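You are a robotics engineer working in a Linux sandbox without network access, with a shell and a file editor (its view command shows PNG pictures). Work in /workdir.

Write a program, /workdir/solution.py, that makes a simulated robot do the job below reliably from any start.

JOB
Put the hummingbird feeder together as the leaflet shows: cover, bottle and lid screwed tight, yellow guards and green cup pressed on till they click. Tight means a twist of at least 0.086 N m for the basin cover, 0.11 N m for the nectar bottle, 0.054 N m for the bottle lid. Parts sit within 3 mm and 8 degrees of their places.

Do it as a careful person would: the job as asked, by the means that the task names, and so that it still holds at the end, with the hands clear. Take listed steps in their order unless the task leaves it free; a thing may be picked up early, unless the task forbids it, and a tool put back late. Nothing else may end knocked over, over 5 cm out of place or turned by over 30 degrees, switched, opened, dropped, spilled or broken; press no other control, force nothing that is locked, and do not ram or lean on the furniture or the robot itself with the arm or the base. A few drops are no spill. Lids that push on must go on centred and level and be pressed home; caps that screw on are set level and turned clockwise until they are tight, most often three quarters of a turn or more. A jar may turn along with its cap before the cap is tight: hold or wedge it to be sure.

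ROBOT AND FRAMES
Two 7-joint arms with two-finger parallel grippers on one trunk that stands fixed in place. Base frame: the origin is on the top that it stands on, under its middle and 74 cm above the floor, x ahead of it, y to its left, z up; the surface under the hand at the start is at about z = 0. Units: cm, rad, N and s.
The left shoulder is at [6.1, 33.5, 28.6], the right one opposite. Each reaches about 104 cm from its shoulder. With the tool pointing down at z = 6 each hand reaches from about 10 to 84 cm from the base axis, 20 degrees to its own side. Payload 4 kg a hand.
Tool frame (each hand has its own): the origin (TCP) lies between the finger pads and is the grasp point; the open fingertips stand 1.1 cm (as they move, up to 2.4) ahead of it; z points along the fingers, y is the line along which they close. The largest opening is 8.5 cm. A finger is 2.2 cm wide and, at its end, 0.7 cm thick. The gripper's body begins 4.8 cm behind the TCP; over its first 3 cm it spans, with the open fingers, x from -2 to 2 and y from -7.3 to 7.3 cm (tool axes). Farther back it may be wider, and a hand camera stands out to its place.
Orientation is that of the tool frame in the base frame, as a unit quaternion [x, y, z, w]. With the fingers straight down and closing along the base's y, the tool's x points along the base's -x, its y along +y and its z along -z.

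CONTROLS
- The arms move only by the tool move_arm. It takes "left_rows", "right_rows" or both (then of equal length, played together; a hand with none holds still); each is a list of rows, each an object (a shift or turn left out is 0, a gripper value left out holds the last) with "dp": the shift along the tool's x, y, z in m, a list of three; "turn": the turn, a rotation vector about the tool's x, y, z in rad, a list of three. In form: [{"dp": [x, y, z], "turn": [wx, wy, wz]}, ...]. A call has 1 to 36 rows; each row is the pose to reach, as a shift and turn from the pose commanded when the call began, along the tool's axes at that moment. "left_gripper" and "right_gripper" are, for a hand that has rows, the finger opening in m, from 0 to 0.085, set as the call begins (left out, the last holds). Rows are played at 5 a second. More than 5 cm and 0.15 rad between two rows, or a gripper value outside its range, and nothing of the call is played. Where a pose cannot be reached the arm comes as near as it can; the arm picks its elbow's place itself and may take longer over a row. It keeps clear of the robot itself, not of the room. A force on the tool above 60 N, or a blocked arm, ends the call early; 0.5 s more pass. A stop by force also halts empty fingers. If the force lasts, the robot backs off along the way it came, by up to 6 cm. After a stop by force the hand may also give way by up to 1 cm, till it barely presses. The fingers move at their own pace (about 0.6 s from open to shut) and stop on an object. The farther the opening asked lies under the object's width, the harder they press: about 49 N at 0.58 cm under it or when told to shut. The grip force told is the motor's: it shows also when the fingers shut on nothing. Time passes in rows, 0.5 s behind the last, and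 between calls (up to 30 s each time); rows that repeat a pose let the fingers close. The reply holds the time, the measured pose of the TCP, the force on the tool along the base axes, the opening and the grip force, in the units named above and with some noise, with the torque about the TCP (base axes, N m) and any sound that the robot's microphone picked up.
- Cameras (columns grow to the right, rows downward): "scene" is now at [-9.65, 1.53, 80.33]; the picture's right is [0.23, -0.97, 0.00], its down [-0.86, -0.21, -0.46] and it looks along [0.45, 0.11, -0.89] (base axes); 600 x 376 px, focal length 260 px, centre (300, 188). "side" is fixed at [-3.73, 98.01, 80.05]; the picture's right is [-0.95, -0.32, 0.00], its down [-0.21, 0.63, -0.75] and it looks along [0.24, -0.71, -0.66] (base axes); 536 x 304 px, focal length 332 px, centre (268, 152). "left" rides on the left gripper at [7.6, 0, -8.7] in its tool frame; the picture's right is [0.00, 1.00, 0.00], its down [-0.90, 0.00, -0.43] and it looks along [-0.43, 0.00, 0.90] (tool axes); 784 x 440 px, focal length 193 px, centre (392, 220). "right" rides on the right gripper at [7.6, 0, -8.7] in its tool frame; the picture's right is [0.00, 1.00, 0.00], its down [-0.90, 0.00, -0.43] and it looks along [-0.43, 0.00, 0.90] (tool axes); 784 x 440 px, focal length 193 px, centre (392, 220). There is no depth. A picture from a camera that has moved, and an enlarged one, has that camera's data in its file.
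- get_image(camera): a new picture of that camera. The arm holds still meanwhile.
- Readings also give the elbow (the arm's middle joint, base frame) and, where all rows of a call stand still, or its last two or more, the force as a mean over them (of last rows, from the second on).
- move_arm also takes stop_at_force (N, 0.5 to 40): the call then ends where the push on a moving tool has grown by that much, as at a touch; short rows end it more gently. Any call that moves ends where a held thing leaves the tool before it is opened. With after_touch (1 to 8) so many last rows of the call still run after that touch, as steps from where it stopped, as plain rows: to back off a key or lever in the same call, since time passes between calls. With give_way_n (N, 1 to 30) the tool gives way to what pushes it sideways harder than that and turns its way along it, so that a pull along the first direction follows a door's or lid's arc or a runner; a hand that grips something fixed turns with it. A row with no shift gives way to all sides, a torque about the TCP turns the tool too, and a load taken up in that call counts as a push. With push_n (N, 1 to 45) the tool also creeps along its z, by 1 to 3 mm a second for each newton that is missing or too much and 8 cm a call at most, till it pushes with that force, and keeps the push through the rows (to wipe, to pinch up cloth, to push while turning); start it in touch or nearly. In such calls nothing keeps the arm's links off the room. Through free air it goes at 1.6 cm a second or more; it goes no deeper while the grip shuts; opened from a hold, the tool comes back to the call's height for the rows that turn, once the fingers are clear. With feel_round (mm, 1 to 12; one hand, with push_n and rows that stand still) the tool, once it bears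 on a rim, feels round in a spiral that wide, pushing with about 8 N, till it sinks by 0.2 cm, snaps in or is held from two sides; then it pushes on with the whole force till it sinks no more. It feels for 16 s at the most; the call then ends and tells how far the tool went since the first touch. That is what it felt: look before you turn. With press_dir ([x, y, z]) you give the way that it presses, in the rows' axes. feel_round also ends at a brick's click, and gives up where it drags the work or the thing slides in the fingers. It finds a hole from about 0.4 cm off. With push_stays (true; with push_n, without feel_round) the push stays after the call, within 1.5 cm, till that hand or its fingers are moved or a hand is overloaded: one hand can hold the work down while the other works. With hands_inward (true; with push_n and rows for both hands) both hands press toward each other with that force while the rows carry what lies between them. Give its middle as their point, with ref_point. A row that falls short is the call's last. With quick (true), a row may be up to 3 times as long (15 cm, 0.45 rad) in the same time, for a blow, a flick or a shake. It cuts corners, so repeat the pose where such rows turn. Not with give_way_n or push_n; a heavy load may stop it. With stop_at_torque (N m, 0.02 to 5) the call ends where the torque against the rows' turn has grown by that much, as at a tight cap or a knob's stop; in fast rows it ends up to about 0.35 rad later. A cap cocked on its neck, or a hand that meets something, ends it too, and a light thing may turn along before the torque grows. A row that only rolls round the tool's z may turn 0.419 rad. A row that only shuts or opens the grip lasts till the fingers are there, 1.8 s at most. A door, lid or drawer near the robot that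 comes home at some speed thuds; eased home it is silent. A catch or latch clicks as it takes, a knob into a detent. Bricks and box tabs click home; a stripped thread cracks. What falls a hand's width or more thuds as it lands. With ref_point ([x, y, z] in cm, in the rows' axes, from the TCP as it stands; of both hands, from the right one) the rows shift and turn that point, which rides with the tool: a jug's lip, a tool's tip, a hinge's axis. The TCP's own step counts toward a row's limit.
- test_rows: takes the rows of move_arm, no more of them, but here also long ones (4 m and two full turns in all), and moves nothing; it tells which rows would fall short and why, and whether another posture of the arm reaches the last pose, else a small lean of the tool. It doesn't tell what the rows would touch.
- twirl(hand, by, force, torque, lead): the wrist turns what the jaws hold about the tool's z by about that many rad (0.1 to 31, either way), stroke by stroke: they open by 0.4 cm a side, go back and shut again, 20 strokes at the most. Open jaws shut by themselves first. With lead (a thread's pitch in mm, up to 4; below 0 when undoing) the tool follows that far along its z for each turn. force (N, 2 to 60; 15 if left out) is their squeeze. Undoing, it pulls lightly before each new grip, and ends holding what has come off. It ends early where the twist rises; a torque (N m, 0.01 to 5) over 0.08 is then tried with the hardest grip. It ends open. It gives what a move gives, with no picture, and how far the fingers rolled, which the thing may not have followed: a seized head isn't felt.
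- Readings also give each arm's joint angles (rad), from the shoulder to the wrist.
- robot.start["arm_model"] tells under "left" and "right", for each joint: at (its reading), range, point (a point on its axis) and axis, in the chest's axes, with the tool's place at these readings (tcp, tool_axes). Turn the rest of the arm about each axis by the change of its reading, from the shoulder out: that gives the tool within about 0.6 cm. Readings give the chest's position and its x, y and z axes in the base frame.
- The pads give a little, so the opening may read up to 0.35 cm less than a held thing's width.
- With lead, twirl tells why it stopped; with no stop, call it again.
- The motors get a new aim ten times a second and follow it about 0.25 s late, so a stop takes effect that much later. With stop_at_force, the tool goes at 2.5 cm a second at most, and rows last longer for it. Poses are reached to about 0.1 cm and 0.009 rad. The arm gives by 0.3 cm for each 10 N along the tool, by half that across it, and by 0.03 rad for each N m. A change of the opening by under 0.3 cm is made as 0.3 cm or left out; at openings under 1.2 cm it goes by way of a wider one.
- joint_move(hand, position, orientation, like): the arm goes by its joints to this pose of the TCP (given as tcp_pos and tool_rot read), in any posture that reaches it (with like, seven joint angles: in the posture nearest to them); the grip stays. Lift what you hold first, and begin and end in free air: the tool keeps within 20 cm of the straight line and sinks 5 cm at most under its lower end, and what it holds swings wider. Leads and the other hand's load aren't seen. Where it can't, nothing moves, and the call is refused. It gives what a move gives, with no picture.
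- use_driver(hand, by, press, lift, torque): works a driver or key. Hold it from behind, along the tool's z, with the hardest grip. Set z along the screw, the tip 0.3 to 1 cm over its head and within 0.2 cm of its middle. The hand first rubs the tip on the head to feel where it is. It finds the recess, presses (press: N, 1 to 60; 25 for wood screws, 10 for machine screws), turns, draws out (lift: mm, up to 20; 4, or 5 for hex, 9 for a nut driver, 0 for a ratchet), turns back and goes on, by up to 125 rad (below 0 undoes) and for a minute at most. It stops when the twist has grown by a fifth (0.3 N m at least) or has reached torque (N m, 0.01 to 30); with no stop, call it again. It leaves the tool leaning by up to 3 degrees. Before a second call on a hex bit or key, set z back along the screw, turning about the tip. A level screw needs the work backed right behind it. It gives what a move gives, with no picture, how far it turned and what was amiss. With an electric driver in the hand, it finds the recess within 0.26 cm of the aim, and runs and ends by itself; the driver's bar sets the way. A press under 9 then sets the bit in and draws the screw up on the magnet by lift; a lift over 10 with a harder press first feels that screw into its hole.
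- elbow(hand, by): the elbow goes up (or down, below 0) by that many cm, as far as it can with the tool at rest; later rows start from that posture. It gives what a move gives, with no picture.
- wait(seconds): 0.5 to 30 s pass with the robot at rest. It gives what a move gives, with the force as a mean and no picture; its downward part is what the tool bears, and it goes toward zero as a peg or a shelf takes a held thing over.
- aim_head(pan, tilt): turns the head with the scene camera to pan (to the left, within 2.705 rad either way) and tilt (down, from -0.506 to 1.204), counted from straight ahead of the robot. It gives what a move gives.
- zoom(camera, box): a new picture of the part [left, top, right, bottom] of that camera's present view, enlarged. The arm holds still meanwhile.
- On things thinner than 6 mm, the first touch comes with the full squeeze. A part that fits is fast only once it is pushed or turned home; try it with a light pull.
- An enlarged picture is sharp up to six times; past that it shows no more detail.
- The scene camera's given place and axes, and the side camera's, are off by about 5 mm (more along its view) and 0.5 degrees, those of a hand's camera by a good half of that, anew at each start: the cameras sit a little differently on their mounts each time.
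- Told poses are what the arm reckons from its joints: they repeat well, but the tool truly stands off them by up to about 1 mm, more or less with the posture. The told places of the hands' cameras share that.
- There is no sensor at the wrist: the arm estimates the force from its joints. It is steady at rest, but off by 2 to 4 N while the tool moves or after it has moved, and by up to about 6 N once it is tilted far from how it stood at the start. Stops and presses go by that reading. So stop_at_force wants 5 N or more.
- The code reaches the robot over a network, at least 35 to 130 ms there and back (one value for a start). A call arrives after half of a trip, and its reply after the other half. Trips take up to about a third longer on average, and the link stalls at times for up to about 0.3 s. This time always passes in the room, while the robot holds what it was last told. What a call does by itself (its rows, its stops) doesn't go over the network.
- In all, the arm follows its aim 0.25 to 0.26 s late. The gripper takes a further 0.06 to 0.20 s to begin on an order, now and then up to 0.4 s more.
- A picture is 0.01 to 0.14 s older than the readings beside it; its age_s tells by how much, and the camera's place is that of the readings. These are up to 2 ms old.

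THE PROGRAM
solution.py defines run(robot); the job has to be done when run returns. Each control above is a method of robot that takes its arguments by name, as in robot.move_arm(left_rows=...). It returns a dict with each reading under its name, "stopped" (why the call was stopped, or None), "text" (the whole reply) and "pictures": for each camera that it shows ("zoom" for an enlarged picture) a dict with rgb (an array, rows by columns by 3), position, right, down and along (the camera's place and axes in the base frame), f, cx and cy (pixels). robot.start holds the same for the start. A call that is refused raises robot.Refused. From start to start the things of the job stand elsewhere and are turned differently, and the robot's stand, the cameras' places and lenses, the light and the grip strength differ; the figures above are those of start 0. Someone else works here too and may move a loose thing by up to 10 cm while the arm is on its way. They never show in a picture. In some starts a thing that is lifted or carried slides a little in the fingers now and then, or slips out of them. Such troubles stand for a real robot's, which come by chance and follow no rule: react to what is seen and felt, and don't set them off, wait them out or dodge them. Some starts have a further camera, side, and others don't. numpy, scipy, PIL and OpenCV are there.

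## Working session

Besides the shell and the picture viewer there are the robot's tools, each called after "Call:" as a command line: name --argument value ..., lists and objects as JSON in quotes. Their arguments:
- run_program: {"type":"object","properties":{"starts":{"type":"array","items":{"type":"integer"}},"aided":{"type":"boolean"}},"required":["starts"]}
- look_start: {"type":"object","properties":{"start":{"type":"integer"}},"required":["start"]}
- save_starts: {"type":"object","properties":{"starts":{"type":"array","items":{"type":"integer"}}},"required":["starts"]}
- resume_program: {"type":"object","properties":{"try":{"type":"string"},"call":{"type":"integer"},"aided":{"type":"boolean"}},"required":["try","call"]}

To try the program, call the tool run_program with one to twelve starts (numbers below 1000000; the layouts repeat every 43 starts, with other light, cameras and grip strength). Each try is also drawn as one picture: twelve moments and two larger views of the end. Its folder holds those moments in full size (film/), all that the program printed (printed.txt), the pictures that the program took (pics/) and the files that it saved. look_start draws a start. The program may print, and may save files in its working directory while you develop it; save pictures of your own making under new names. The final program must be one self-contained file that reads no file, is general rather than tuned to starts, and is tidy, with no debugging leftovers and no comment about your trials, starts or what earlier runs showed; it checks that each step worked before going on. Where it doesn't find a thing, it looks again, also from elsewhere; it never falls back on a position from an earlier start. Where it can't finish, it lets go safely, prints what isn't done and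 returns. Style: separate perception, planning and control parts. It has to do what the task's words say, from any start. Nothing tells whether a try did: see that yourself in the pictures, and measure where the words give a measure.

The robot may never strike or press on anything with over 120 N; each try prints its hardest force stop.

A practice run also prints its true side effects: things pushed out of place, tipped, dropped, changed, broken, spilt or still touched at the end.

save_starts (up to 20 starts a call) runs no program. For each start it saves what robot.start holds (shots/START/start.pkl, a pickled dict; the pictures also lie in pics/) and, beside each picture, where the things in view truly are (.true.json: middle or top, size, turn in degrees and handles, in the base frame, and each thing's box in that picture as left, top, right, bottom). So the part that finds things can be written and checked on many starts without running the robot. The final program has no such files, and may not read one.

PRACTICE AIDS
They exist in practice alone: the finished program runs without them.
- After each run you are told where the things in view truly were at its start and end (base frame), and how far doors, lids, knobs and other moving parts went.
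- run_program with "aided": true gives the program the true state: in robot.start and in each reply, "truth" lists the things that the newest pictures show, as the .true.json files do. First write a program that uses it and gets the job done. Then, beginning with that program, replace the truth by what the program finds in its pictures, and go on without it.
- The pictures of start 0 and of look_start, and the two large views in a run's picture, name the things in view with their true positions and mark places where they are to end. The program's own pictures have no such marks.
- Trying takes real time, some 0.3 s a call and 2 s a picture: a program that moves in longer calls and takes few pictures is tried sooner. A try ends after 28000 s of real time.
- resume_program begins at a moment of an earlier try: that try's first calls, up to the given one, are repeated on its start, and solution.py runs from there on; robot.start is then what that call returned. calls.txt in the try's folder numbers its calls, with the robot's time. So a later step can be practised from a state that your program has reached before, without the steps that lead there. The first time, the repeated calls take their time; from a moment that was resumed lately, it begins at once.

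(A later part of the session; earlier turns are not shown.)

```bash
cd /workdir && cat src/50_control.py
```

```text
# ======================================================================================
# Control: the link to the robot, the arms and the cameras
# ======================================================================================

class Trouble(Exception):
    """A step did not work out."""


class Refusal(Trouble):
    """The robot would not do what it was asked."""


class Slip(Trouble):
    """What a hand held has left it."""


class Link:
    """Calls the robot, and keeps its latest readings and a count of the clicks that it heard."""

    def __init__(self, robot):
        self.robot, self.readings = robot, dict(robot.start)
        self.clicks = 0

    def call(self, control, **arguments):
        try:
            reply = getattr(self.robot, control)(**arguments)
        except self.robot.Refused as refusal:
            raise Refusal(f"{control} was refused: {refusal}") from refusal
        self.readings.update(reply)
        self.clicks += any(line.startswith("heard") and ("snap" in line or "click" in line)
                           for line in reply["text"].splitlines())
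        return reply


class Arm:
    """The motions of one arm."""

    def __init__(self, link, hand):
        self.link, self.hand = link, hand
        self.kinematics = Kinematics(link.readings["arm_model"][hand], shift(*link.readings["chest position"]))
        self.bumps, self.carrying = [], False

    def reading(self, name):
        return np.array(self.link.readings[f"{self.hand}_{name}"], float)

    @property
    def pose(self):
        pose = shift(*self.reading("tcp_pos"))
        pose[:3, :3] = Rotation.from_quat(self.reading("tool_rot")).as_matrix()
        return pose

    @property
    def joints(self):
        return self.reading("joint angles")

    @property
    def opening(self):
        return float(self.reading("grip_width"))

    def step_to(self, pose):
        """The shift and the turn from the tool to a pose, along the tool's axes."""
        way = inverse(self.pose) @ pose
        return np.append(way[:3, 3], rotation_vector(way))

    def rows(self, steps):
        return {f"{self.hand}_rows": [{"dp": (step[:3] / 100).tolist(), "turn": step[3:].tolist()} for step in steps]}

    def aim(self, posture, pose):
        return {"hand": self.hand, "position": pose[:3, 3].tolist(), "like": posture.tolist(),
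                "orientation": Rotation.from_matrix(pose[:3, :3]).as_quat().tolist()}

    def move(self, control, **arguments):
        """Makes a move and tells whether it was stopped. An arm that meets the room goes back."""
        posture, pose = self.joints, self.pose
        reply = self.link.call(control, **arguments)
        if "leant on" in reply["text"] or "outside" in (reply["stopped"] or ""):
            self.bumps.append(self.joints)
            if control == "joint_move":
                self.link.call(control, **self.aim(posture, pose))
            else:
                self.link.call(control, **self.rows(np.outer(np.arange(1, 25) / 24, self.step_to(pose))))
            raise Trouble(f"the {self.hand} arm met something")
        if self.carrying and "left the tool" in (reply["stopped"] or ""):
            self.carrying = False
            raise Slip(f"what the {self.hand} hand held slipped out of it")
        return bool(reply["stopped"])

    def play(self, steps, opening=None, **options):
        """Plays rows of (shift, turn) and tells whether they were stopped."""
        if opening is not None:
            options[f"{self.hand}_gripper"] = float(np.clip(opening, 0, FULL_OPENING)) / 100
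        return self.move("move_arm", **self.rows(steps), **options)

    def stay(self, rows, **options):
        return self.play(np.zeros((rows, 6)), **options)

    def glide(self, pose, pace=2.5, **options):
        """Goes straight to a pose, by about pace a row."""
        step = self.step_to(pose)
        rows = min(36, 1 + int(max(norm(step[:3]) / pace, norm(step[3:]) / 0.13)))
        return self.play(np.outer(np.arange(1, rows + 1) / rows, step), **options)

    def feel_to(self, pose, pace=0.4, force=8.0):
        """Goes straight toward a pose until it touches something, and tells how far it fell short.
        The force reading is coarse, so a touch counts only if it repeats."""
        short = np.inf
        for _ in range(4):
            stopped = self.glide(pose, pace, stop_at_force=force)
            before, short = short, norm(self.step_to(pose)[:3])
            if not stopped or before - short < 0.15:
                break
        return short

    def settle(self, pose, lead):
        """Brings the point at lead ahead of the TCP finely into place. The joints stick a little,
        so each correction comes with a dwindling wobble."""
        self.glide(pose, 1.0)
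        for attempt in range(10):
            step = self.step_to(pose)
            if norm((step[:3] + np.cross(step[3:], lead * UP))[:2]) < 0.035 + 0.003 * attempt * np.sqrt(lead):
                return
            wobble = [0.06 * (4 - i) * heading(2.1 * i + attempt) for i in range(5)]
            self.play(step / 2 + np.pad(wobble, ((0, 0), (0, 3))))

    def roll(self, angle, pace, pause=0, **options):
        rows = 1 + int(abs(angle) / pace)
        angles = np.append(np.zeros(pause), np.arange(1, rows + 1) / rows * angle)
        return self.play(np.outer(angles, np.eye(6)[5]), **options)

    def swing(self, posture, pose=None):
        """Goes by the joints to a posture, or to a pose near it; in halves if the robot finds no way."""
        try:
            self.move("joint_move", **self.aim(posture, self.kinematics.forward(posture)[0][0] if pose is None else pose))
        except Refusal:
            if np.abs(posture - self.joints).max() < 0.4:
                raise
            self.swing((self.joints + posture) / 2)
            self.swing(posture, pose)

    def grip(self, opening):
        if abs(opening - self.opening) > 0.3:
            self.stay(2 + int(abs(opening - self.opening) / 1.5), opening=opening)

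    def ease_off(self):
        self.stay(3, push_n=3)


class Eyes:
    """Takes pictures, and makes views of them in which the robot and the leaflet are in the way."""

    def __init__(self, link, arms, scene):
        self.link, self.arms, self.scene = link, arms, scene
        pictures = link.readings["pictures"]
        self.sizes = {camera: np.array(pictures[camera]["rgb"].shape[1::-1])
                      for camera in ("scene", *HANDS, "side") if camera in pictures}
        self.lenses = {hand: View(pictures[hand]).moved(inverse(arms[hand].pose)) for hand in HANDS}
        self.mounts = {}

    def zoom(self, camera, low, high):
        frame = [int(value) for value in (*low, *high)]
        return self.link.call("zoom", camera=camera, box=frame)["pictures"]["zoom"]

    def zoom_on(self, hand, points):
        """A picture from a hand that frames some points, given in the tool frame."""
        size, pixels = self.sizes[hand], self.lenses[hand].project(points)
        low = np.clip(pixels.min(axis=0), 0, size - 60)
        return self.zoom(hand, low, np.clip(pixels.max(axis=0), low + 60, size))

    def calibrate(self, hand):
        """Learns from its view of the open fingers where on the hand the camera really sits."""
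        arm = self.arms[hand]
        if hand in self.mounts:
            return
        opening = arm.opening
        arm.grip(FULL_OPENING)
        view = View(self.zoom_on(hand, np.vstack(pad_linings(FULL_OPENING + 1.5)) * (2, 1, 1)))
        offset = fit_pads(view, arm.pose, arm.opening)
        if offset is not None:
            self.mounts[hand] = apply(inverse(arm.pose), view.place)[0] - offset
        arm.grip(opening)

    def view_of(self, camera, picture):
        view, robot = View(picture), list(TRUNK[:3])
        for hand, arm in self.arms.items():
            robot += arm.kinematics.capsules(arm.joints)[:1 if hand == camera else None]
            if hand == camera:
                view.place = apply(arm.pose, self.mounts.get(hand, self.lenses[hand].place))[0]
                view.hide(gripper_pieces(arm.opening), arm.pose, 0.003 if hand in self.mounts else 0.03)
        view.hide([capsule_piece(*capsule) for capsule in robot])
        self.scene.hide_leaflet(view)
        return view

    def frame(self, hand, points):
        """A close view of some points."""
        return self.view_of(hand, self.zoom_on(hand, apply(inverse(self.arms[hand].pose), points)))

    def look(self, hand, middle, radius, height=3.0):
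        """A close view of an upright cylinder of space."""
        return self.frame(hand, lathe((radius, 0), (radius, height), at=middle, sides=12))

    def glance(self, camera):
        return self.view_of(camera, self.link.call("get_image", camera=camera)["pictures"][camera])

    def panorama(self, camera, whole):
        """The table as far as a camera's whole view shows it, pieced together from four enlarged pictures."""
        points = apply(self.scene.table, level_grid(np.linspace(-1, 1, 41), 0).reshape(-1, 3) * (*TABLE_HALVES, 0))
        pixels = whole.project(points[whole.depth(points) > 1])
        pixels = pixels[whole.shows(pixels)]
        if len(pixels) < 20:
            return whole
        low = np.maximum(pixels.min(axis=0) - 8, 0).astype(int)
        half = (np.minimum(pixels.max(axis=0) + 8, self.sizes[camera]).astype(int) - low) // 2
        tiles = [self.zoom(camera, low + half * at, low + half * at + half) for at in np.ndindex(2, 2)]
        centres = np.array([(tile["cx"], tile["cy"]) for tile in tiles])
        corners, size = np.int32(np.rint(centres[0] - centres)), self.sizes[camera]
        rgb = np.zeros((*(corners[-1] + size)[::-1], 3), np.float32)
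        for tile, (x, y) in zip(tiles, corners):
            middle = whole.centre + (size / 2 - (tile["cx"], tile["cy"])) * whole.focal / tile["f"]
            part = cv2.getRectSubPix(whole.rgb, tuple(np.int32(size * whole.focal / tile["f"])), tuple(middle))
            rgb[y:y + size[1], x:x + size[0]] = tile["rgb"] * part.mean(axis=(0, 1)) / tile["rgb"].mean(axis=(0, 1))
        return self.view_of(camera, {**tiles[0], "rgb": rgb})
```

```bash
cd /workdir && cat src/55_handler.py
```

```text
# ======================================================================================
# Control: finding, taking, carrying and setting down
# ======================================================================================

HEAD_AIMS = ((0.0, 1.1), (0.5, 1.0), (-0.5, 1.0))
STRAY_RANGE = 22.0


class Handler:
    """Moves things about, one hand at a time; the other arm stays parked."""

    def __init__(self, link):
        self.link = link
        self.arms = {hand: Arm(link, hand) for hand in HANDS}
        self.scene = Scene([arm.kinematics.shoulder for arm in self.arms.values()])
        self.eyes = Eyes(link, self.arms, self.scene)
        self.planner = Planner(self.scene, self.arms)
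        self.arm = self.arms[HANDS[0]]
        self.grasp = None
        self.overviews = [self.eyes.view_of(camera, link.readings["pictures"][camera]) for camera in self.eyes.sizes]

    @property
    def load(self):
        return apply(inverse(self.grasp), self.scene.held.kind.surface) if self.scene.held else None

    def follow(self, arm, posture, pose=None):
        route = self.planner.route(arm.hand, posture, arm.opening, self.load)
        if route is None:
            raise Trouble(f"the {arm.hand} arm has no clear way")
        for via in route[:-1]:
            arm.swing(via)
        arm.swing(posture, pose)

    def park(self, *hands):
        for hand in hands:
            posture = self.planner.park_posture(hand)
            if np.abs(self.arms[hand].joints - posture).max() > 0.3:
                self.follow(self.arms[hand], posture)

    def use(self, hand):
        self.park(*[other for other in HANDS if other != hand])
        self.arm = self.arms[hand]

    def travel(self, pose):
        arm = self.arm
        step = arm.step_to(pose)
        if norm(step[:3]) < 2.5 and norm(step[3:]) < 0.3:
            arm.glide(pose)
        else:
            posture = self.planner.posture_for(arm.hand, pose, arm.opening, self.load)
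            if posture is None:
                raise Trouble(f"the {arm.hand} arm has no room at its goal")
            self.follow(arm, posture, pose)
        self.check_hold()
        if norm(arm.step_to(pose)[:3]) > 1:
            raise Trouble(f"the {arm.hand} arm was held up")

    def outlooks(self):
        """Moves the cameras to one place after another, and names those that then see the table anew."""
        self.park(*HANDS)
        middle = 0.0 if self.scene.table is None else azimuth(self.scene.table[:3, 3] + (10, 0, 0))
        for number, (pan, tilt) in enumerate(HEAD_AIMS):
            self.link.call("aim_head", pan=float(middle + pan), tilt=tilt)
            yield ["scene"] if number else list(self.eyes.sizes)
        for hand in HANDS:
            for bearing in np.radians([-70, -35, 0, 35, 70]):
                place = self.arms[hand].kinematics.shoulder * (1, 1, 0) + 36 * heading(bearing) + 32 * UP
                pose = pointing_down(place, bearing)
                if self.scene.table is not None and self.planner.posture_for(hand, pose, FULL_OPENING) is not None:
                    self.use(hand)
                    self.travel(pose)
                    yield [hand, "scene"]

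    def search(self, kind=None):
        """Takes stock of the table, from more and more places until a part of the kind shows or nothing is missing."""
        scene, views = self.scene, []
        for cameras in self.outlooks():
            wholes = [self.eyes.glance(camera) for camera in cameras]
            if self.overviews is not None:
                self.overviews += wholes
                if not scene.find_furniture(self.overviews):
                    continue
                self.overviews = None
            fresh = [self.eyes.panorama(*pair) for pair in zip(cameras, wholes)]
            scene.survey(fresh, views)
            views = (views + fresh)[-6:]
            if scene.loose(kind) or not scene.missing():
                break
        if scene.table is None:
            raise Trouble("the table and the leaflet don't show")

    def sight(self, thing):
        """Looks at a thing from where the hand is, and around it if it has gone. Tells whether its pose is known."""
        kind, before = thing.kind, thing.middle
        size = kind.radius + kind.height / 2
        if thing.astray:
            return thing.examined and lies_as_thought(self.eyes.look(self.arm.hand, before - UP, size + 2), thing)
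        for radius in (size + 6, 25):
            view = self.eyes.look(self.arm.hand, before * (1, 1, 0), radius)
            if thing in self.scene.update(view, before, radius, thing):
                return kind is not GUARD or norm(thing.middle - before) > 2.5 or lies_as_thought(view, thing)
        return False

    def view_pair(self, place, rise, radius):
        """Views of a place from two sides."""
        hand, poses = self.planner.viewpoint_pair(place, rise)
        self.use(hand)
        views = []
        for pose in poses:
            self.travel(pose)
            self.eyes.calibrate(hand)
            views.append(self.eyes.look(hand, place - 1.5 * UP, radius))
        return views

    def track_down(self, thing):
        """Seeks a thing round its last place, from above and then from close by, however it may lie."""
        scene, kind, middle = self.scene, thing.kind, thing.middle * (1, 1, 0)
        scene.things = [t for t in scene.things if t is not thing]
        size = max(kind.radius, kind.height - kind.blob[0])
        views = self.view_pair(middle, 22, STRAY_RANGE + size)
        for spot in scene.likely_spots(views, kind, middle, STRAY_RANGE)[:3]:
            found = scene.examine(self.view_pair(spot, 8 + size, size + 2.5), kind, spot)
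            if found.score > FAIR_SCORE:
                thing.pose, thing.examined = found.pose, True
                scene.things.append(thing)
                return
        scene.refuted.append(thing)
        raise Trouble(f"the {kind.name} is not where it was")

    def confirm(self, thing):
        if not self.sight(thing):
            self.track_down(thing)

    def visit(self, thing):
        """Takes a close look at a thing."""
        hand, pose = self.planner.viewpoint(thing.middle)
        self.use(hand)
        self.travel(pose)
        self.eyes.calibrate(hand)
        self.confirm(thing)

    def take(self, thing, choose):
        """Takes a thing by the move that choose plans, and returns that move."""
        seen = False
        for _ in range(7):
            move = choose()
            if move is None:
                return None
            self.use(move.hand)
            hover = backed_off(thing.pose @ move.grasp, hover_height(thing))
            step = self.arm.step_to(hover)
            if seen and norm(step[:3]) < 2.2 and norm(step[3:]) < 0.3:
                self.close_on(thing, move.grasp)
                return move
            self.arm.grip(opening_for(thing.kind))
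            self.travel(hover)
            self.eyes.calibrate(move.hand)
            self.confirm(thing)
            seen = True
        raise Trouble(f"the {thing.kind.name} doesn't stay in place")

    def close_on(self, thing, grasp):
        """Shuts the fingers on a thing and lifts it. If that fails, it takes a new look at how it lies."""
        arm, kind, tool = self.arm, thing.kind, thing.pose @ grasp
        hover = backed_off(tool, hover_height(thing))
        thing.examined = False
        arm.glide(hover)
        arm.feel_to(backed_off(tool, 1.6), 0.5, 12)
        if arm.feel_to(tool, 0.4, 10) < 0.35:
            self.squeeze(kind)
        if not self.holds(kind):
            arm.grip(opening_for(kind))
            arm.glide(hover)
            self.track_down(thing)
            raise Trouble(f"the fingers missed the {kind.name}")
        across = 0.0 if kind.grip[0] else (inverse(arm.pose) @ thing.pose @ shift(z=kind.grip[1]))[1, 3]
        self.grasp = inverse(thing.pose) @ arm.pose @ shift(y=across)
        self.scene.held, arm.carrying = thing, True
        arm.glide(hover, 1.2)
        self.check_hold()

    def squeeze(self, kind):
        self.arm.stay(6, opening=kind.grip[2] - kind.squeeze)

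    def holds(self, kind):
        """Whether the fingers bear on something as wide as a part of the kind."""
        width = kind.grip[2]
        return max(width - 0.3, 0.1) < self.arm.opening < width + 0.35 and self.arm.reading("grasp_force") > 0.6

    def check_hold(self):
        thing = self.scene.held
        if thing:
            thing.pose = self.arm.pose @ inverse(self.grasp)
            if not self.holds(thing.kind):
                self.arm.carrying = False
                raise Slip(f"the {thing.kind.name} slipped out of the fingers")

    def check_grasp(self, view):
        """Refits the held thing between the fingers; tells whether it shows there and hasn't slid."""
        thing, tool = self.scene.held, self.arm.pose
        firm, loose = (fit_held(view, thing.kind, tool, self.grasp, self.arm.opening, slide) for slide in (0.06, 1.0))
        slid = (loose.middle - firm.middle) @ tool[:3, 2] > 0.33 and loose.score > firm.score - 0.03
        found = loose if slid else firm
        if found.score > FAIR_SCORE:
            thing.pose, self.grasp = found.pose, inverse(found.pose) @ tool
        return found.score > FAIR_SCORE and not slid

    def let_go(self, rise):
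        """Opens the fingers and draws them off the held thing."""
        thing, self.scene.held, self.arm.carrying = self.scene.held, None, False
        thing.pose = self.arm.pose @ inverse(self.grasp)
        self.arm.grip(4.5 if thing.kind is SEAL else opening_for(thing.kind))
        self.arm.glide(backed_off(self.arm.pose, rise), 1.2)

    def set_down(self, goal):
        """Sets the held thing down on the table in the goal pose."""
        arm, thing = self.arm, self.scene.held
        self.travel(backed_off(goal @ self.grasp, 5))
        view = self.eyes.look(arm.hand, goal[:3, 3], thing.kind.radius + 9, thing.kind.height + 5)
        self.check_grasp(view)
        self.scene.update(view, goal[:3, 3], 14)
        tool = shift(z=-0.2) @ goal @ self.grasp
        arm.glide(shift(z=4) @ tool)
        if arm.feel_to(shift(z=finger_lift(tool, thing.kind)) @ tool) > 1.2:
            arm.glide(shift(z=5) @ tool)
            raise Trouble(f"something is in the way of the {thing.kind.name}")
        self.let_go(hover_height(thing) + 1)
        thing.pose = goal
        self.confirm(thing)

    def empty_hand(self):
        """Sets down what the hand still carries at a free spot, or tracks down what it has lost."""
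        thing, move = self.scene.held, Move(self.arm.hand, self.grasp, 0.0)
        if thing and self.arm.carrying:
            moves = (self.planner.set_downs(thing, move, np.eye(4))
                     or self.planner.set_downs(thing, move, laid_down(thing.kind, self.grasp)))
            if not moves:
                raise Trouble(f"there is no room to put the {thing.kind.name} down")
            self.set_down(moves[0].goal)
        elif thing:
            self.let_go(3)
            self.track_down(thing)

    def fetch(self, thing):
        """Gets a thing upright into a hand that works on the feeder."""
        for _ in range(6):
            move = self.take(thing, lambda: self.planner.next_move(thing))
            if move is None:
                break
            if move.goal is None:
                return
            self.set_down(move.goal)
        self.scene.refute(thing)
        raise Trouble(f"the {thing.kind.name} can't be brought to the feeder")
```

```bash
cd /workdir && cat src/60_job.py
```

```text
# ======================================================================================
# Control: putting the feeder together
# ======================================================================================

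ATTEMPTS = 10
# With this push the basin holds on the table against well over the twist asked for.
SCREW_PUSH = {COVER: 15, BOTTLE: 15, LID: 12}
# The elbow swings out as the tool rolls, so a stroke goes only this far forward and back.
ROLL_SPAN = {1: 3.6, -1: 1.3}
TEST_STROKE = 0.65
PRESS_FORCES = (12, 18, 24, 30, 37, 45)


class Assembler(Handler):
    """Puts the parts onto the feeder and checks each."""

    def __init__(self, link):
        super().__init__(link)
        self.rolled, self.clicks = 0.0, 0

    @property
    def underside(self):
        return (self.arm.pose @ inverse(self.grasp))[2, 3]

    def at_height(self, tool, height):
        return shift(z=height - (tool @ inverse(self.grasp))[2, 3]) @ tool

    def begin(self):
        for hand in HANDS:
            self.eyes.calibrate(hand)
        if self.overviews:
            self.scene.find_furniture(self.overviews)
        self.search()

    def choose_loose(self, kind):
        """The part of a kind to take next: one that has gone astray, else the nearest."""
        scene = self.scene
        if not scene.loose(kind):
            self.search(kind)
        if not scene.loose(kind) and scene.mounted:
            self.track_down(Thing(kind, standing(scene.site)))
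        if not scene.loose(kind):
            raise Trouble(f"the {kind.name} is nowhere to be seen")
        return min(scene.loose(kind), key=lambda thing: (not thing.astray, norm(thing.place - self.arm.pose[:3, 3])))

    def place_basin(self):
        basin = self.choose_loose(BASIN)
        move = self.take(basin, lambda: self.planner.clear_basin(basin))
        if move:
            self.set_down(move.goal)
        else:
            self.visit(basin)
        self.scene.mounted.append(basin)

    def look_at_feeder(self, radius=7.5):
        scene = self.scene
        return self.eyes.look(self.arm.hand, scene.site + 2 * UP, radius, 5)

    def line_up(self):
        """Brings the held part beside its seat, measures both in one picture, and returns the
        tool's pose with the part over the seat, at the table's level."""
        arm, scene = self.arm, self.scene
        thing = scene.held
        fitting = FITTINGS[thing.kind]
        for _ in range(4):
            tool = self.planner.delivery(arm.hand, thing, self.grasp, scene.seats(thing.kind), fitting, arm.opening)
            if tool is None:
                raise Trouble(f"the {thing.kind.name} can't be held over the feeder")
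            seat = (tool @ inverse(self.grasp))[:3, 3]
            self.travel(fitting.lookout(tool))
            self.sight_feeder()
            now = min(scene.seats(thing.kind), key=lambda place: norm(place - seat))
            if norm(now - seat) < 2:
                return over_seat(now, self.grasp, yaw_of(tool))
        raise Trouble("the feeder doesn't stay in place")

    def sight_feeder(self):
        """Measures the feeder and the held part beside it."""
        scene, thing, hand = self.scene, self.scene.held, self.arm.hand
        tower = scene.tower
        space = [lathe((9 if tower else 7, 1.5), (6, 6.5), at=scene.site)]
        view = self.eyes.frame(hand, np.vstack(space + [apply(t.pose, t.kind.surface) for t in tower + [thing]]))
        if not scene.track_feeder(view.without(tower + [thing], 0.01)):
            view = self.eyes.look(hand, scene.site, 22)
            if not scene.track_feeder(view.without([thing], 0.01)):
                raise Trouble("the feeder is not where it was")
        if tower and not scene.track_top(view.without([thing], 0.01)):
            raise Trouble(f"the top of the {tower[-1].kind.name} doesn't show")
        red = [t for t in scene.mounted if t.kind.colour == thing.kind.colour == "red"]
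        if not self.check_grasp(view.without(red, 0.004)):
            raise Trouble(f"the {thing.kind.name} isn't where it was between the fingers")
        if tilt_of(self.grasp @ turn(x=np.pi)) > 0.06:
            raise Trouble(f"the {thing.kind.name} has tipped in the fingers")

    def insert(self, tool):
        """Lowers the held part until it has found its way onto the feeder, and tells whether it has."""
        arm, kind = self.arm, self.scene.held.kind
        fitting = FITTINGS[kind]
        arm.glide(self.at_height(tool, fitting.rim + LOOK_GAP))
        arm.settle(self.at_height(tool, fitting.rim + 0.35), inverse(self.grasp)[2, 3])
        if kind is SEAL:
            self.slip_seal_on()
            return True
        arm.feel_to(self.at_height(arm.pose, fitting.landing), 0.2, 6)
        if self.underside > fitting.landing + 0.25:
            arm.stay(4, push_n=9, **({"feel_round": fitting.feel} if fitting.feel else {}))
            arm.ease_off()
        if self.underside > fitting.landing + 0.25:
            arm.glide(self.at_height(tool, fitting.rim + LOOK_GAP), 0.6)
            return False
        return True

    def slip_seal_on(self):
        """Rests the squeezed seal on the neck and lets it spring round as it goes down."""
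        arm = self.arm
        arm.glide(self.at_height(arm.pose, FITTINGS[SEAL].rim - 0.15), 0.25)
        arm.carrying = False
        arm.play(np.outer(0.07 * np.arange(1, 5), np.eye(6)[2]), opening=3.45)
        arm.feel_to(self.at_height(arm.pose, SEAL.seat + 0.45), 0.2, 5)
        if self.underside > SEAL.seat + 0.8:
            arm.stay(3, push_n=8, feel_round=2)
            arm.ease_off()

    def press_home(self):
        """Presses the part that was last put on with the fingertips, ever harder until it clicks."""
        arm, thing = self.arm, self.scene.mounted[-1]
        opening, height = FITTINGS[thing.kind].press
        if self.link.clicks > self.clicks:
            return
        touch = pointing_down(thing.place + (height + tip_reach(opening)) * UP, yaw_of(arm.pose))
        self.travel(shift(z=3.5) @ touch)
        arm.grip(opening)
        arm.glide(shift(z=0.8) @ touch)
        if arm.feel_to(touch, 0.2, 6) < 0.5:
            for force in PRESS_FORCES:
                if self.link.clicks == self.clicks:
                    arm.stay(5, push_n=force)
            arm.ease_off()
        arm.glide(shift(z=3.5) @ touch, 0.8)
        arm.grip(opening_for(thing.kind))
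        self.scene.track_feeder(self.look_at_feeder().without(self.scene.tower))
        if self.link.clicks == self.clicks:
            raise Trouble(f"the {thing.kind.name} doesn't click")

    def roll_room(self, way):
        return min(self.arm.kinematics.roll_room(self.arm.joints, way), ROLL_SPAN[way] - way * self.rolled)

    def stroke(self, angle):
        """Screws the held part on by an angle, with a push that keeps the feeder on the table.
        Tells whether the twist stopped it."""
        arm, thing = self.arm, self.scene.held
        stopped = arm.roll(angle, 0.2, pause=2, push_n=SCREW_PUSH[thing.kind], stop_at_torque=0.8)
        arm.ease_off()
        self.rolled += angle
        thing.pose = arm.pose @ inverse(self.grasp)
        return stopped

    def reach_back(self, angle):
        """Takes the part anew, turned back far enough for a stroke of up to that angle."""
        arm, thing = self.arm, self.scene.held
        arm.grip(opening_for(thing.kind))
        arm.glide(over_seat(thing.place, self.grasp @ shift(*inverse(self.grasp)[:2, 3]), yaw_of(arm.pose)))
        back = min(self.roll_room(-1), angle + 0.3 - self.roll_room(1))
        arm.roll(-back, 0.35)
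        self.rolled -= back
        self.squeeze(thing.kind)
        self.grasp = inverse(thing.pose) @ arm.pose

    def ring_turn(self):
        return self.scene.track_ring(self.look_at_feeder(9.5).without([self.scene.held], 0.004))

    def screw_home(self):
        """Turns the held part until the whole feeder turns along against the table's friction."""
        kind = self.scene.held.kind
        left, self.rolled, self.arm.carrying = FITTINGS[kind].thread, 0.0, False
        for _ in range(20):
            if self.roll_room(1) < np.clip(left, TEST_STROKE, 2):
                self.reach_back(max(left, 0) + 3 * TEST_STROKE)
            if left > 0.1:
                angle = min(left, self.roll_room(1))
                left = 0.0 if self.stroke(angle) else left - angle
                continue
            before, stopped, after = self.ring_turn(), self.stroke(TEST_STROKE), self.ring_turn()
            if stopped or None not in (before, after) and after < -TEST_STROKE / 2:
                if self.underside > kind.seat + 0.25:
                    raise Trouble(f"the {kind.name} has jammed in its thread")
                return
        raise Trouble(f"the {kind.name} doesn't get tight")

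    def make_room(self, thing):
        """Pushes the feeder aside with the fingertips if a thing lies too close to it to be taken."""
        scene = self.scene
        beside = thing.middle[2] < RING.seat + 0.5 and thing.floor_distance(scene.site) < RING.radius + 4
        if not (beside and scene.fitted(COVER)) or self.planner.next_move(thing):
            return
        push = self.planner.feeder_push(thing)
        if push is None:
            raise Trouble(f"the {thing.kind.name} lies too close to the feeder")
        hand, start = push
        self.use(hand)
        self.arm.grip(PUSH_OPENING)
        self.travel(shift(z=5) @ start)
        if self.arm.feel_to(start) < 0.4:
            pushed = PUSH_LENGTH - self.arm.feel_to(start @ shift(x=PUSH_LENGTH + 0.9))
            scene.carry_feeder(shift(*max(pushed, 0) * start[:3, 0]))
        self.arm.glide(self.arm.pose @ shift(x=-1))
        self.arm.glide(shift(z=8) @ self.arm.pose)
        scene.track_feeder(self.look_at_feeder(12).without(scene.tower))

    def mount(self, kind):
        scene, fitting = self.scene, FITTINGS[kind]
        thing = self.choose_loose(kind)
        self.make_room(thing)
        self.fetch(thing)
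        self.clicks = self.link.clicks
        if not (self.insert(self.line_up()) or self.insert(self.line_up())):
            raise Trouble(f"the {kind.name} doesn't find its way onto the feeder")
        if fitting.thread:
            self.screw_home()
        self.let_go(4.5)
        thing.pose = standing(thing.place, yaw_of(thing.pose), kind.seat)
        self.inspect(thing)

    def inspect(self, thing):
        """Checks that a part sits in its place on the feeder, and takes it in."""
        scene, kind = self.scene, thing.kind
        view = self.look_at_feeder(9.5 if kind is RING else 7.5)
        if kind in (COVER, BOTTLE, LID):
            scene.add_to_feeder(thing)
            scene.track_feeder(view.without(scene.tower, 0.01), turned=True)
            return
        scene.track_feeder(view.without([thing] * (kind is not RING) + scene.tower))
        found = scene.fit_seated(view, thing)
        thing.pose = found.pose
        if found.score < GOOD_SCORE or not scene.seated(thing):
            self.track_down(thing)
        if not scene.seated(thing):
            raise Trouble(f"the {kind.name} doesn't sit in its place")
        scene.add_to_feeder(thing)

    def persist(self, step, *arguments):
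        """Tries a step again, with the hand emptied first, until it works."""
        for _ in range(ATTEMPTS):
            try:
                self.empty_hand()
                return step(*arguments)
            except Trouble as trouble:
                last = trouble
        raise last


def run(robot):
    assembler = Assembler(Link(robot))
    try:
        assembler.persist(assembler.begin)
        assembler.persist(assembler.place_basin)
        for kind in FITTINGS:
            while len(assembler.scene.fitted(kind)) < kind.count:
                assembler.persist(assembler.mount, kind)
                if FITTINGS[kind].press:
                    assembler.persist(assembler.press_home)
    except Trouble as trouble:
        undone = [kind.name for kind in FITTINGS if len(assembler.scene.fitted(kind)) < kind.count]
        print(f"Not done: {', '.join(undone)}; {trouble}.")
    try:
        assembler.persist(assembler.park, *HANDS)
    except Trouble as trouble:
        print(f"The hands are not clear: {trouble}.")
```

```bash
cd /workdir && cat src/45_planner.py
```

```text
# ======================================================================================
# Planning: grasps, places and routes
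# ======================================================================================

# The trunk as capsules: foot, plate, pole and head.
TRUNK = [((0, 0, 0), (0, 0, 2), 5.0), ((-9, 0, 9.5), (4.5, 0, 9.5), 3.6), ((0, 0, 11), (-15, 0, 70), 1.8),
         ((-14, 0, 78), (-14, 0, 81), 8.0)]
# Joint angles, signs aside, with which an arm stands folded above its base, and its turn inward.
PARK = np.array([0.0, 0.05, 0.0, 0.4, 0.0, 1.95, 0.0])
PARK_TURN = {"left": 0.0, "right": 0.75}
SWIVELS = (0.0, -0.6, 0.6)
LOOK_GAP = 1.5
PUSH_OPENING, PUSH_LENGTH = 4.0, 7.0
LEANS = np.radians([0, 15, -15, 30, -30, 45, -45, 55, -55, 65, -65])


@dataclass
class Move:
    """A way to take a thing. The grasp is the tool's pose in the thing's frame; goal is the
    pose in which to set it down, or None if it can go straight onto the feeder."""
    hand: str
    grasp: np.ndarray
    cost: float
    goal: np.ndarray = None


@dataclass
class Fitting:
    """How a part goes onto the feeder; heights are those of its underside.

    rim: where it first meets the feeder. landing: how low it gets once it has found its way.
    aside: how far it is held back and to one side, so that the camera sees past it.
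    feel: how widely it may feel round for its way, in mm. thread: the turn that screws it home.
    press: the opening with which the fingertips press it till it clicks, and the height of that face on it.
    """
    rim: float
    landing: float
    aside: tuple
    feel: float = 0.0
    thread: float = 0.0
    press: tuple = ()

    def lookout(self, tools):
        """The poses from which to look at the seat, for tool poses over it at the table's level."""
        return shift(z=self.rim + LOOK_GAP) @ tools @ shift(-self.aside[0], self.aside[1])


FITTINGS = {
    RING: Fitting(3.45, 1.6, (7, 0)),
    COVER: Fitting(3.45, 2.97, (9, 0), feel=3, thread=2 * np.pi),
    FLOWER: Fitting(5.4, 3.8, (2.2, 0), feel=4),
    GUARD: Fitting(5.4, 4.7, (1.5, 0), feel=2, press=(0.0, 1.4)),
    SEAL: Fitting(5.5, 3.8, (4, 0)),
    BOTTLE: Fitting(5.5, 5.0, (12, 0), feel=2, thread=4 * np.pi),
    LID: Fitting(16.7, 16.1, (6, 0), thread=2 * np.pi),
    MOAT: Fitting(18.2, 17.3, (4, 8), press=(3.9, 3.6)),
}


def over_seat(seat, grasp, yaw):
    """The upright tool pose that has the held thing's origin at the seat."""
    tool = pointing_down(seat, yaw)
    return tool @ shift(*-inverse(grasp)[:3, 3])


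def opening_for(kind):
    """The opening with which the fingers pass over a part."""
    return 4.9 if kind is SEAL else kind.grip[2] + float(np.clip(0.3 * kind.grip[2], 0.85, 1.4))


def grasp_pose(point, floor, width, yaw, lean):
    """The tool pose whose pads hold the point and stay above the floor."""
    height, sine, cosine = point[2] - floor, abs(np.sin(lean)), np.cos(lean)
    aside = min(PAD_HALF_WIDTH, (height + 0.4 * sine) / (sine + cosine)) if lean else PAD_HALF_WIDTH
    depth = min((height - (aside - 0.2) * sine) / cosine, 1.9)
    pose = pointing_down(point, yaw, lean)
    return pose @ shift(x=-np.sign(lean) * (PAD_HALF_WIDTH - aside), z=depth - tip_reach(width))


def margins(thing):
    """By how much the fingertips may stay higher than usual, to pass over what a stray part lies against."""
    return np.arange(0, min(thing.kind.height / 2, 0.7), 0.3) if thing.astray else np.zeros(1)


def end_grasps(thing, scene):
    """The fingers pass over the end that is up."""
    kind, pose = thing.kind, thing.pose
    radius, height, width, floor = kind.grip
    if pose[2, 2] < 0:
        pose, height, floor = pose @ upside_down(kind), kind.height - height, max(kind.height - height - 0.7, 0)
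    yaws = np.arange(24) * np.pi / 12
    if kind is FLOWER:
        yaws = yaws[::4]
    elif kind is RING:
        yaws = yaws[np.abs(wrap(yaws, np.pi / 2)) > 0.4]
    elif kind is SEAL and not thing.astray and thing.place[2] > 1 and scene.loose(BLOCK):
        yaws = yaw_of(scene.loose(BLOCK)[0].pose) - yaw_of(pose) + np.array([-0.5, 0.5]) * np.pi
    floors = max(floor, 0.1 - pose[2, 3]) + margins(thing)
    return [pose @ grasp_pose(height * UP + radius * heading(yaw + side * np.pi / 2), lowest, width, yaw, lean)
            for yaw in yaws for side in ((-1, 1) if radius else (1,)) for lean in LEANS for lowest in floors]


def side_grasps(thing):
    """The fingers close across the axis, or also along it on a guard, which is as long as it is wide.
    Round a thick part they may be rolled to one side."""
    kind, axis = thing.kind, thing.pose[:3, 2]
    _, height, width, _ = kind.grip
    tools = []
    for station in {BOTTLE: (9.7, 8.2, 6.3), GUARD: (0.95,)}.get(kind, (min(height, kind.height / 2),)):
        point = thing.place + station * axis
        for roll in (0.0, -0.3, 0.3) if width > 4 else (0.0,):
            floor = max(point[2] - kind.radius, 0) + 0.15 + (opening_for(kind) / 2 + 0.9) * abs(roll)
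            rolled = shift(*point) @ turn(*roll * axis) @ shift(*-point)
            tools += [rolled @ grasp_pose(point, floor + higher, width, azimuth(axis) + yaw, lean)
                      for yaw in (0, np.pi) for lean in LEANS for higher in margins(thing)[:2]]
    if kind is GUARD:
        tools += [grasp_pose(thing.middle, thing.middle[2] - 0.6 + higher, width, azimuth(axis) + yaw, lean)
                  for yaw in (-np.pi / 2, np.pi / 2) for lean in LEANS for higher in margins(thing)[:2]]
    return tools


def grasps(thing, scene):
    """All ways to hold a thing, as tool poses."""
    level = abs(thing.pose[2, 2])
    return np.array((end_grasps(thing, scene) if level > 0.5 else []) + (side_grasps(thing) if level < 0.9 else []))


def laid_down(kind, grasp):
    """The attitude in which a held thing lies on its side with the tool as nearly upright as can be."""
    tilt, height = kind.on_side
    downward = grasp[:3, 2] + 0.01 * grasp[:3, 0]
    return shift(z=height) @ turn(y=tilt) @ turn(z=-azimuth(downward))


def finger_lift(tool, kind):
    """How much higher than this pose the tool has to stay to keep its fingertips off the table."""
    spheres = finger_spheres(kind.grip[2])
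    return max(0.05 - (apply(tool, spheres[:, :3])[:, 2] - spheres[:, 3]).min(), 0.0)


def lets_down(tool, kind):
    """Whether a part can be set down on the table with the tool in this pose."""
    return lean_of(tool) < np.radians(76) and abs(tool[2, 1]) < 0.35 and finger_lift(tool, kind) < 0.9


def lean_of(tools):
    return np.arccos(np.clip(-tools[..., 2, 2], -1, 1))


def backed_off(tools, rise):
    """Tool poses raised along the way by which they are approached."""
    way = UP - tools[..., :3, 2]
    raised = tools.copy()
    raised[..., :3, 3] += rise * way / way[..., 2:]
    return raised


def hover_height(thing):
    """How far above its grasp the hand waits for a last look at a thing."""
    return 6.0 if thing.upright else 7.0


class Planner:
    """Chooses among poses by reach and by room. It reads the arms' postures but moves nothing."""

    def __init__(self, scene, arms):
        self.scene, self.arms = scene, arms
        self.parked = {hand: arms[hand].kinematics.capsules(self.park_posture(hand)) for hand in HANDS}

    def park_posture(self, hand):
        return self.arms[hand].kinematics.signs * (PARK + np.eye(7)[0] * PARK_TURN[hand])

    def gaps(self, hand, q, opening, load=None, target=None):
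        """For each posture, the least room around the arm.

        load: points of what the hand holds, in the tool frame.
        target: the thing that it takes or sets down, so that fingers and load may be on the table.
        """
        kinematics = self.arms[hand].kinematics
        tools, joints, _ = kinematics.forward(q)
        front = finger_spheres(opening)
        if load is not None:
            front = np.vstack([front, np.pad(load, ((0, 0), (0, 1)))])
        local = np.vstack([front, hand_spheres(opening)])
        along = np.linspace(0, 1, 6)[:, None]
        links = [joints[:, None, a] * (1 - along) + joints[:, None, b] * along for a, b in ((1, 3), (3, 5))]
        centres = np.concatenate([apply(tools, local[:, :3]), links[0][:, 2:], links[1][:, 1:]], axis=1)
        radii = np.append(local[:, 3], np.full(9, LINK_RADIUS))
        is_front = np.arange(len(radii)) < len(front)

        room = np.minimum(self.scene.leaflet_distance(centres) - 1.5, self.scene.wall_distance(centres))
        for a, b, radius in TRUNK + self.parked[HANDS[hand == "left"]]:
            room = np.minimum(room, segment_distance(centres, np.array(a), np.array(b)) - radius - 0.8)
        base = segment_distance(centres[:, :len(local)], kinematics.shoulder * (1, 1, 0), kinematics.shoulder + 8 * UP)
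        room[:, :len(local)] = np.minimum(room[:, :len(local)], base - LINK_RADIUS - 0.8)
        on_table = is_front & (centres[..., 2] - radii > -0.15) & (target is not None)
        room = np.minimum(room, np.where(on_table, np.inf, centres[..., 2]))
        for thing in self.scene.obstacles() + self.scene.pegs():
            near = norm(centres - thing.middle) - radii < thing.kind.radius + thing.kind.height / 2 + 4
            near &= ~(is_front & (thing is target or target is not None and {thing.kind, target.kind} == {SEAL, BLOCK}))
            room[near] = np.minimum(room[near], thing.distance(centres[near]))
        return (room - radii).min(axis=1)

    def assess(self, hand, stages, opening, load=None, target=None, least=0.15):
        """Postures and costs for candidates that each pass through several tool poses.

        stages: stacks of poses, one for each stage; the postures are those of the first.
        """
        kinematics = self.arms[hand].kinematics
        postures, costs = np.zeros((len(stages[0]), 7)), np.full(len(stages[0]), np.inf)
        for swivel in SWIVELS:
            wrist = stages[0][:, :3, 3] - kinematics.hand * stages[0][:, :3, 2] - kinematics.shoulder
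            chosen = np.flatnonzero((costs > 3 * abs(swivel)) & (np.abs(norm(wrist) - 48) < 27))
            if not len(chosen):
                continue
            q, first, cost = kinematics.seed(stages[0][chosen], swivel), None, np.zeros(len(chosen))
            for poses in stages:
                q, reached = kinematics.refine(q, poses[chosen])
                room, slack = self.gaps(hand, q, opening, load, target), kinematics.slack(q)
                strain = 0.8 * np.maximum(2.5 - room, 0) + 5 * np.maximum(0.3 - slack, 0)
                strain += 4 * np.maximum(0.35 - np.abs(q[:, 5]), 0)
                for bump in self.arms[hand].bumps:
                    strain += 30 * np.maximum(0.4 - np.abs(q - bump)[:, :4].max(axis=1), 0)
                cost = np.maximum(cost, np.where(reached & (slack > 0.07) & (room > least), strain, np.inf))
                first = q if first is None else first
            better = cost + 3 * abs(swivel) < costs[chosen]
            postures[chosen[better]], costs[chosen[better]] = first[better], cost[better] + 3 * abs(swivel)
        return postures, costs

    def effort(self, hand, postures):
        """A small cost for how far the joints have to go."""
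        return 0.35 * np.abs(postures - self.arms[hand].joints).max(axis=-1)

    def takes(self, thing, hands, upright_tool=False):
        """The feasible ways to take a thing, best first."""
        tools = grasps(thing, self.scene)
        if upright_tool:
            tools = tools[lean_of(inverse(thing.pose) @ tools) < 0.01]
        if not len(tools):
            return []
        moves = []
        for hand in hands:
            stages = [backed_off(tools, share * hover_height(thing)) for share in (1, 0.4, 0)]
            postures, costs = self.assess(hand, stages, opening_for(thing.kind), None, thing, -0.1 if thing.astray else 0.15)
            costs += self.effort(hand, postures) + 1.5 * lean_of(tools) + 8 * np.abs(tools[:, 2, 1])
            moves += [Move(hand, inverse(thing.pose) @ tools[i], costs[i]) for i in np.flatnonzero(np.isfinite(costs))]
        return sorted(moves, key=lambda move: move.cost)

    def floor_room(self, spots, ignored):
        """The distance from spots on the table to the nearest thing, and to the nearest fixture."""
        things = [t.floor_distance(spots) for t in self.scene.obstacles() if t not in ignored]
        fixtures = [norm((spots - s)[:, :2]) - LINK_RADIUS for s in self.scene.shoulders]
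        fixtures += [norm(spots) - 7.5, self.scene.leaflet_distance(spots)]
        return np.min(things + [np.full(len(spots), 99.0)], axis=0), np.min(fixtures, axis=0)

    def spots(self, inset):
        spots = level_grid(np.arange(-100, 100, 2.0), 0).reshape(-1, 3)
        return spots[self.scene.outside(spots) < -inset]

    def reach(self, hand, spots):
        return norm((spots - self.arms[hand].kinematics.shoulder)[..., :2])

    def sites(self, basin):
        """Places at which to build the feeder, the basin's own first, and their costs."""
        spots = np.vstack([basin.place * (1, 1, 0), self.spots(14)])
        moved = np.arange(len(spots)) > 0
        room, fixed_room = self.floor_room(spots, [basin] + self.scene.loose(RING))
        works = {hand: np.abs(self.reach(hand, spots) - 46.5) < 16.5 for hand in HANDS}
        cost = 1.5 * moved + 0.8 * np.maximum(12 - room, 0) + 0.4 * np.maximum(15 - fixed_room, 0)
        cost += 0.01 * norm(spots - basin.place)
        for thing in self.scene.things:
            if thing.kind not in (BASIN, BLOCK, BOTTLE, MOAT):
                handy = np.any([works[hand] & (abs(self.reach(hand, thing.place) - 48) < 22 + thing.kind.grip[0])
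                                for hand in HANDS], axis=0)
                cost += (3.0 if thing.kind is SEAL else 1.0) * ~handy
        fits = (room > 9.3) & (fixed_room > 11.5) & (works["left"] | works["right"]) & (spots[:, 0] > 5)
        fits &= ~moved | (self.floor_room(spots, [basin])[0] > 8)
        return spots, np.where(fits, cost, np.inf)

    @property
    def site_hands(self):
        """The hands that can work on the feeder."""
        if not self.scene.mounted:
            return HANDS
        off = {hand: abs(self.reach(hand, self.scene.site) - 46.5) for hand in HANDS}
        return [hand for hand in HANDS if off[hand] <= max(18, min(off.values()))]

    def clear_basin(self, basin):
        """A move that brings the basin to a better site, or None."""
        spots, costs = self.sites(basin)
        takes, better = self.takes(basin, HANDS, upright_tool=True), costs < costs[0]
        moves = [move for hand in HANDS for take in [take for take in takes if take.hand == hand][:2]
                 for move in self.set_downs(basin, take, np.eye(4), spots[better], 2 * costs[better])[:1]]
        return min(moves, key=lambda move: move.cost, default=None)

    def set_downs(self, thing, move, attitude, spots=None, spot_costs=0.0, most=300):
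        """Moves that set a thing down in an attitude, turned any way, at handy spots; best first."""
        kind, kinematics = thing.kind, self.arms[move.hand].kinematics
        lying, lift = tilt_of(attitude) > 0.3, finger_lift(attitude @ move.grasp, kind)
        if not lets_down(attitude @ move.grasp, kind):
            return []
        if spots is None:
            extent = np.hypot(kind.radius, kind.height / 2) if lying else kind.radius
            spots = self.spots(extent + 6)
            room = np.minimum(*self.floor_room(spots, [thing])) - extent
            if lying:
                handy = np.min([np.abs(self.reach(hand, spots) - 48) for hand in HANDS], axis=0) - 8
            else:
                handy = np.min([np.abs(self.reach(hand, spots) - 47) for hand in self.site_hands], axis=0) - 17
            spot_costs = 0.6 * np.maximum(6 - room, 0) + np.maximum(handy, 0) + 0.02 * norm(spots - thing.middle)
            spots, spot_costs = spots[room > 1.2], spot_costs[room > 1.2]
        centred = shift(*-(attitude[:3, 2] * kind.height / 2 + attitude[:3, 3]) * (1, 1, 0)) @ attitude
        goals = np.array([turn(z=yaw) @ centred for yaw in np.arange(12) * np.pi / 6])[None].repeat(len(spots), 0)
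        goals[..., :3, 3] += spots[:, None]
        costs = (np.zeros((12, len(spots))) + spot_costs).T.ravel()
        goals = goals.reshape(-1, 4, 4)
        tools = shift(z=lift) @ goals @ move.grasp
        wrist = tools[:, :3, 3] - kinematics.hand * tools[:, :3, 2]
        usable = (self.reach(move.hand, wrist) > 24) & (norm(wrist - kinematics.shoulder) < 70)
        usable = np.flatnonzero(usable & (self.scene.wall_distance(wrist) > LINK_RADIUS))
        chosen = usable[np.argsort(costs[usable], kind="stable")[:2 * most]]
        chosen = chosen[::max(1, len(chosen) // most)]
        if not len(chosen):
            return []
        stages = [backed_off(tools[chosen], rise) for rise in (5, 0)]
        _, strain = self.assess(move.hand, stages, opening_for(kind), target=thing)
        total = move.cost + strain + costs[chosen] + 1.5 * lean_of(tools[chosen]) + 3 * lift
        return [Move(move.hand, move.grasp, total[i], goals[chosen[i]])
                for i in np.argsort(total) if np.isfinite(total[i])]

    def shifts(self, thing, stand_up):
        """Moves that set a thing down in various other places, standing or on its side; best first."""
        def attitude(move):
            return np.eye(4) if stand_up else laid_down(thing.kind, move.grasp)

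        def awkwardness(move):
            tool = attitude(move) @ move.grasp
            if not lets_down(tool, thing.kind):
                return np.inf
            return 2.5 * lean_of(tool) + 3 * finger_lift(tool, thing.kind) - 0.4 * stand_up * move.grasp[2, 3]

        takes = sorted(self.takes(thing, HANDS), key=lambda move: move.cost + awkwardness(move))
        moves, distinct = [], []
        for hand in HANDS:
            for move in [move for move in takes if move.hand == hand][:3]:
                moves += self.set_downs(thing, move, attitude(move))[:60]
        for move in sorted(moves, key=lambda move: move.cost + 0.8 * awkwardness(move)):
            if all(norm(move.goal[:3, 3] - other.goal[:3, 3]) + 8 * norm(move.goal[:3, 2] - other.goal[:3, 2]) > 7
                   for other in distinct):
                distinct.append(move)
        return distinct

    def next_move(self, thing, depth=3):
        """The first move of the shortest chain that ends with the thing upright under an upright
        tool of a hand that works at the site, or None."""
        for steps in range(depth):
            move = self.chain(thing, steps)
            if move:
                return move
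        return None

    def chain(self, thing, steps):
        if not steps:
            return next(iter(self.takes(thing, self.site_hands, upright_tool=True)), None)
        now = thing.pose
        for move in self.shifts(thing, stand_up=thing.upright or steps == 1)[:8]:
            thing.pose = move.goal
            leads_on = self.chain(thing, steps - 1)
            thing.pose = now
            if leads_on:
                return move
        return None

    def feeder_push(self, thing):
        """A hand and its tool's pose at the perch ring, from which a push along x takes the feeder
        away from a thing that lies too close to it; or None."""
        site = self.scene.site
        yaws = azimuth(site - thing.middle) + np.linspace(-1.1, 1.1, 9)
        ways = np.array([heading(yaw) for yaw in yaws])
        starts = np.array([pointing_down(site - (RING.radius + 2) * way + (1.85 + tip_reach(PUSH_OPENING)) * UP, yaw)
                           for way, yaw in zip(ways, yaws)])
        goals = site + PUSH_LENGTH * ways
        room, fixed_room = self.floor_room(goals, self.scene.mounted + [thing])
        crowding = np.maximum(12 - room, 0) + 2 * np.maximum(12 - fixed_room, 0) - 0.7 * thing.floor_distance(goals)
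        crowding += 2 * np.maximum(self.scene.outside(goals) + 12, 0)
        crowding += np.maximum(np.min([np.abs(self.reach(hand, goals) - 46.5) for hand in HANDS], axis=0) - 16, 0)
        best = []
        for hand in HANDS:
            costs = self.assess(hand, [shift(z=5) @ starts, starts], PUSH_OPENING)[1] + crowding
            best.append((costs.min(), hand, starts[np.argmin(costs)]))
        cost, hand, start = min(best, key=lambda choice: choice[0])
        return (hand, start) if np.isfinite(cost) else None

    def posture_for(self, hand, pose, opening, load=None):
        """The best posture for a tool pose, or None."""
        postures, costs = self.assess(hand, [pose[None]], opening, load, least=-0.3)
        return postures[0] if np.isfinite(costs[0]) else None

    def viewpoint(self, place):
        """The hand and the tool's pose from which a camera best looks down on a place."""
        poses = np.array([pointing_down(place + rise * UP, yaw) @ shift(x=-6) for rise in (10, 18, 28)
                          for yaw in np.arange(12) * np.pi / 6])
        best = []
        for hand in HANDS:
            postures, costs = self.assess(hand, [poses], FULL_OPENING)
            costs += self.effort(hand, postures) + 0.1 * poses[:, 2, 3]
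            best.append((costs.min(), hand, poses[np.argmin(costs)]))
        return min(best, key=lambda choice: choice[0])[1:]

    def viewpoint_pair(self, place, least_rise):
        """A hand and two poses of its tool from which the camera looks down on a place from either side."""
        rises, yaws = np.repeat(least_rise + np.array([0, 5, 12]), 12), np.tile(np.arange(12) * np.pi / 6, 3)
        pairs = [np.array([pointing_down(place + rise * UP, yaw) @ shift(-5, side * 0.4 * (rise + 9))
                           for rise, yaw in zip(rises, yaws)]) for side in (-1, 1)]
        best = []
        for hand in HANDS:
            postures, costs = self.assess(hand, pairs, FULL_OPENING)
            costs += self.effort(hand, postures) + 0.2 * rises
            best.append((costs.min(), hand, [poses[np.argmin(costs)] for poses in pairs]))
        return min(best, key=lambda choice: choice[0])[1:]

    def delivery(self, hand, thing, grasp, seats, fitting, opening):
        """The tool's pose with the thing over one of the seats, at the table's level, or None."""
        kind, kinematics = thing.kind, self.arms[hand].kinematics
        middle = self.scene.site
        tools, extra = [], []
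        for seat in seats:
            yaws = np.arange(24) * np.pi / 12
            if kind.count > 1:
                yaws = azimuth(middle - seat) + np.array([0, -0.3, 0.3, np.pi, np.pi - 0.3, np.pi + 0.3])
            elif kind is SEAL:
                yaws = azimuth(self.scene.ports()[0] - middle) + (np.arange(4) + 0.5) * np.pi / 2
            tools += [over_seat(seat, grasp, yaw) for yaw in yaws]
            extra += [0.6 * (1 - heading(yaw) @ unit((middle - seat) * (1, 1, 0))) * (kind.count > 1) for yaw in yaws]
        tools = np.array(tools)
        stages = [fitting.lookout(tools), shift(z=fitting.rim + LOOK_GAP) @ tools]
        postures, costs = self.assess(hand, stages, opening, apply(inverse(grasp), kind.surface))
        seated, reached = kinematics.refine(postures, shift(z=kind.seat) @ tools)
        costs += np.where(reached & (kinematics.slack(seated) > 0.07), 0, np.inf) + extra + self.effort(hand, postures)
        if fitting.thread:
            costs += 1.5 * np.maximum(3.8 - kinematics.roll_room(seated, 1), 0)
            costs += 1.5 * np.maximum(0.8 - kinematics.roll_room(seated, -1), 0)
        return tools[np.argmin(costs)] if np.isfinite(costs.min()) else None

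    def route(self, hand, goal, opening, load=None):
        """Postures by which an arm gets from where it is to the goal posture, or None."""
        kinematics, start = self.arms[hand].kinematics, self.arms[hand].joints
        ends = np.array([start, goal])
        room = self.gaps(hand, ends, opening, load)
        tools = kinematics.forward(ends)[0]
        inward = unit((kinematics.shoulder - tools[:, :3, 3]) * (1, 1, 0))
        options = [[]]
        for rise, back in ((3, 0), (7, 0), (13, 0), (22, 0), (7, 10), (15, 10), (25, 15), (35, 10)):
            raised = tools.copy()
            raised[:, :3, 3] += rise * UP + back * inward
            vias, reached = kinematics.refine(ends, raised, rounds=8)
            vias = list(vias[reached & (kinematics.slack(vias) > 0.03)])
            options += [[via] for via in vias] + [vias] * (len(vias) == 2)
        park = self.park_posture(hand)
        options += [vias[:1] + [np.append(start[0], park[1:]), np.append(goal[0], park[1:])] + vias[1:]
                    for vias in options if len(vias) == 2]
        for vias in options:
            corners = [start, *vias, goal]
            path = np.vstack([np.linspace(a, b, 3 + int(np.abs(b - a).max() / 0.04))
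                              for a, b in zip(corners, corners[1:])])
            from_ends = np.abs(path[:, None] - ends).max(axis=2)
            needed = np.minimum(2.0, (room - 0.25 + 4 * from_ends).min(axis=1))
            if np.all(self.gaps(hand, path, opening, load) > needed):
                return corners[1:]
        return None
```

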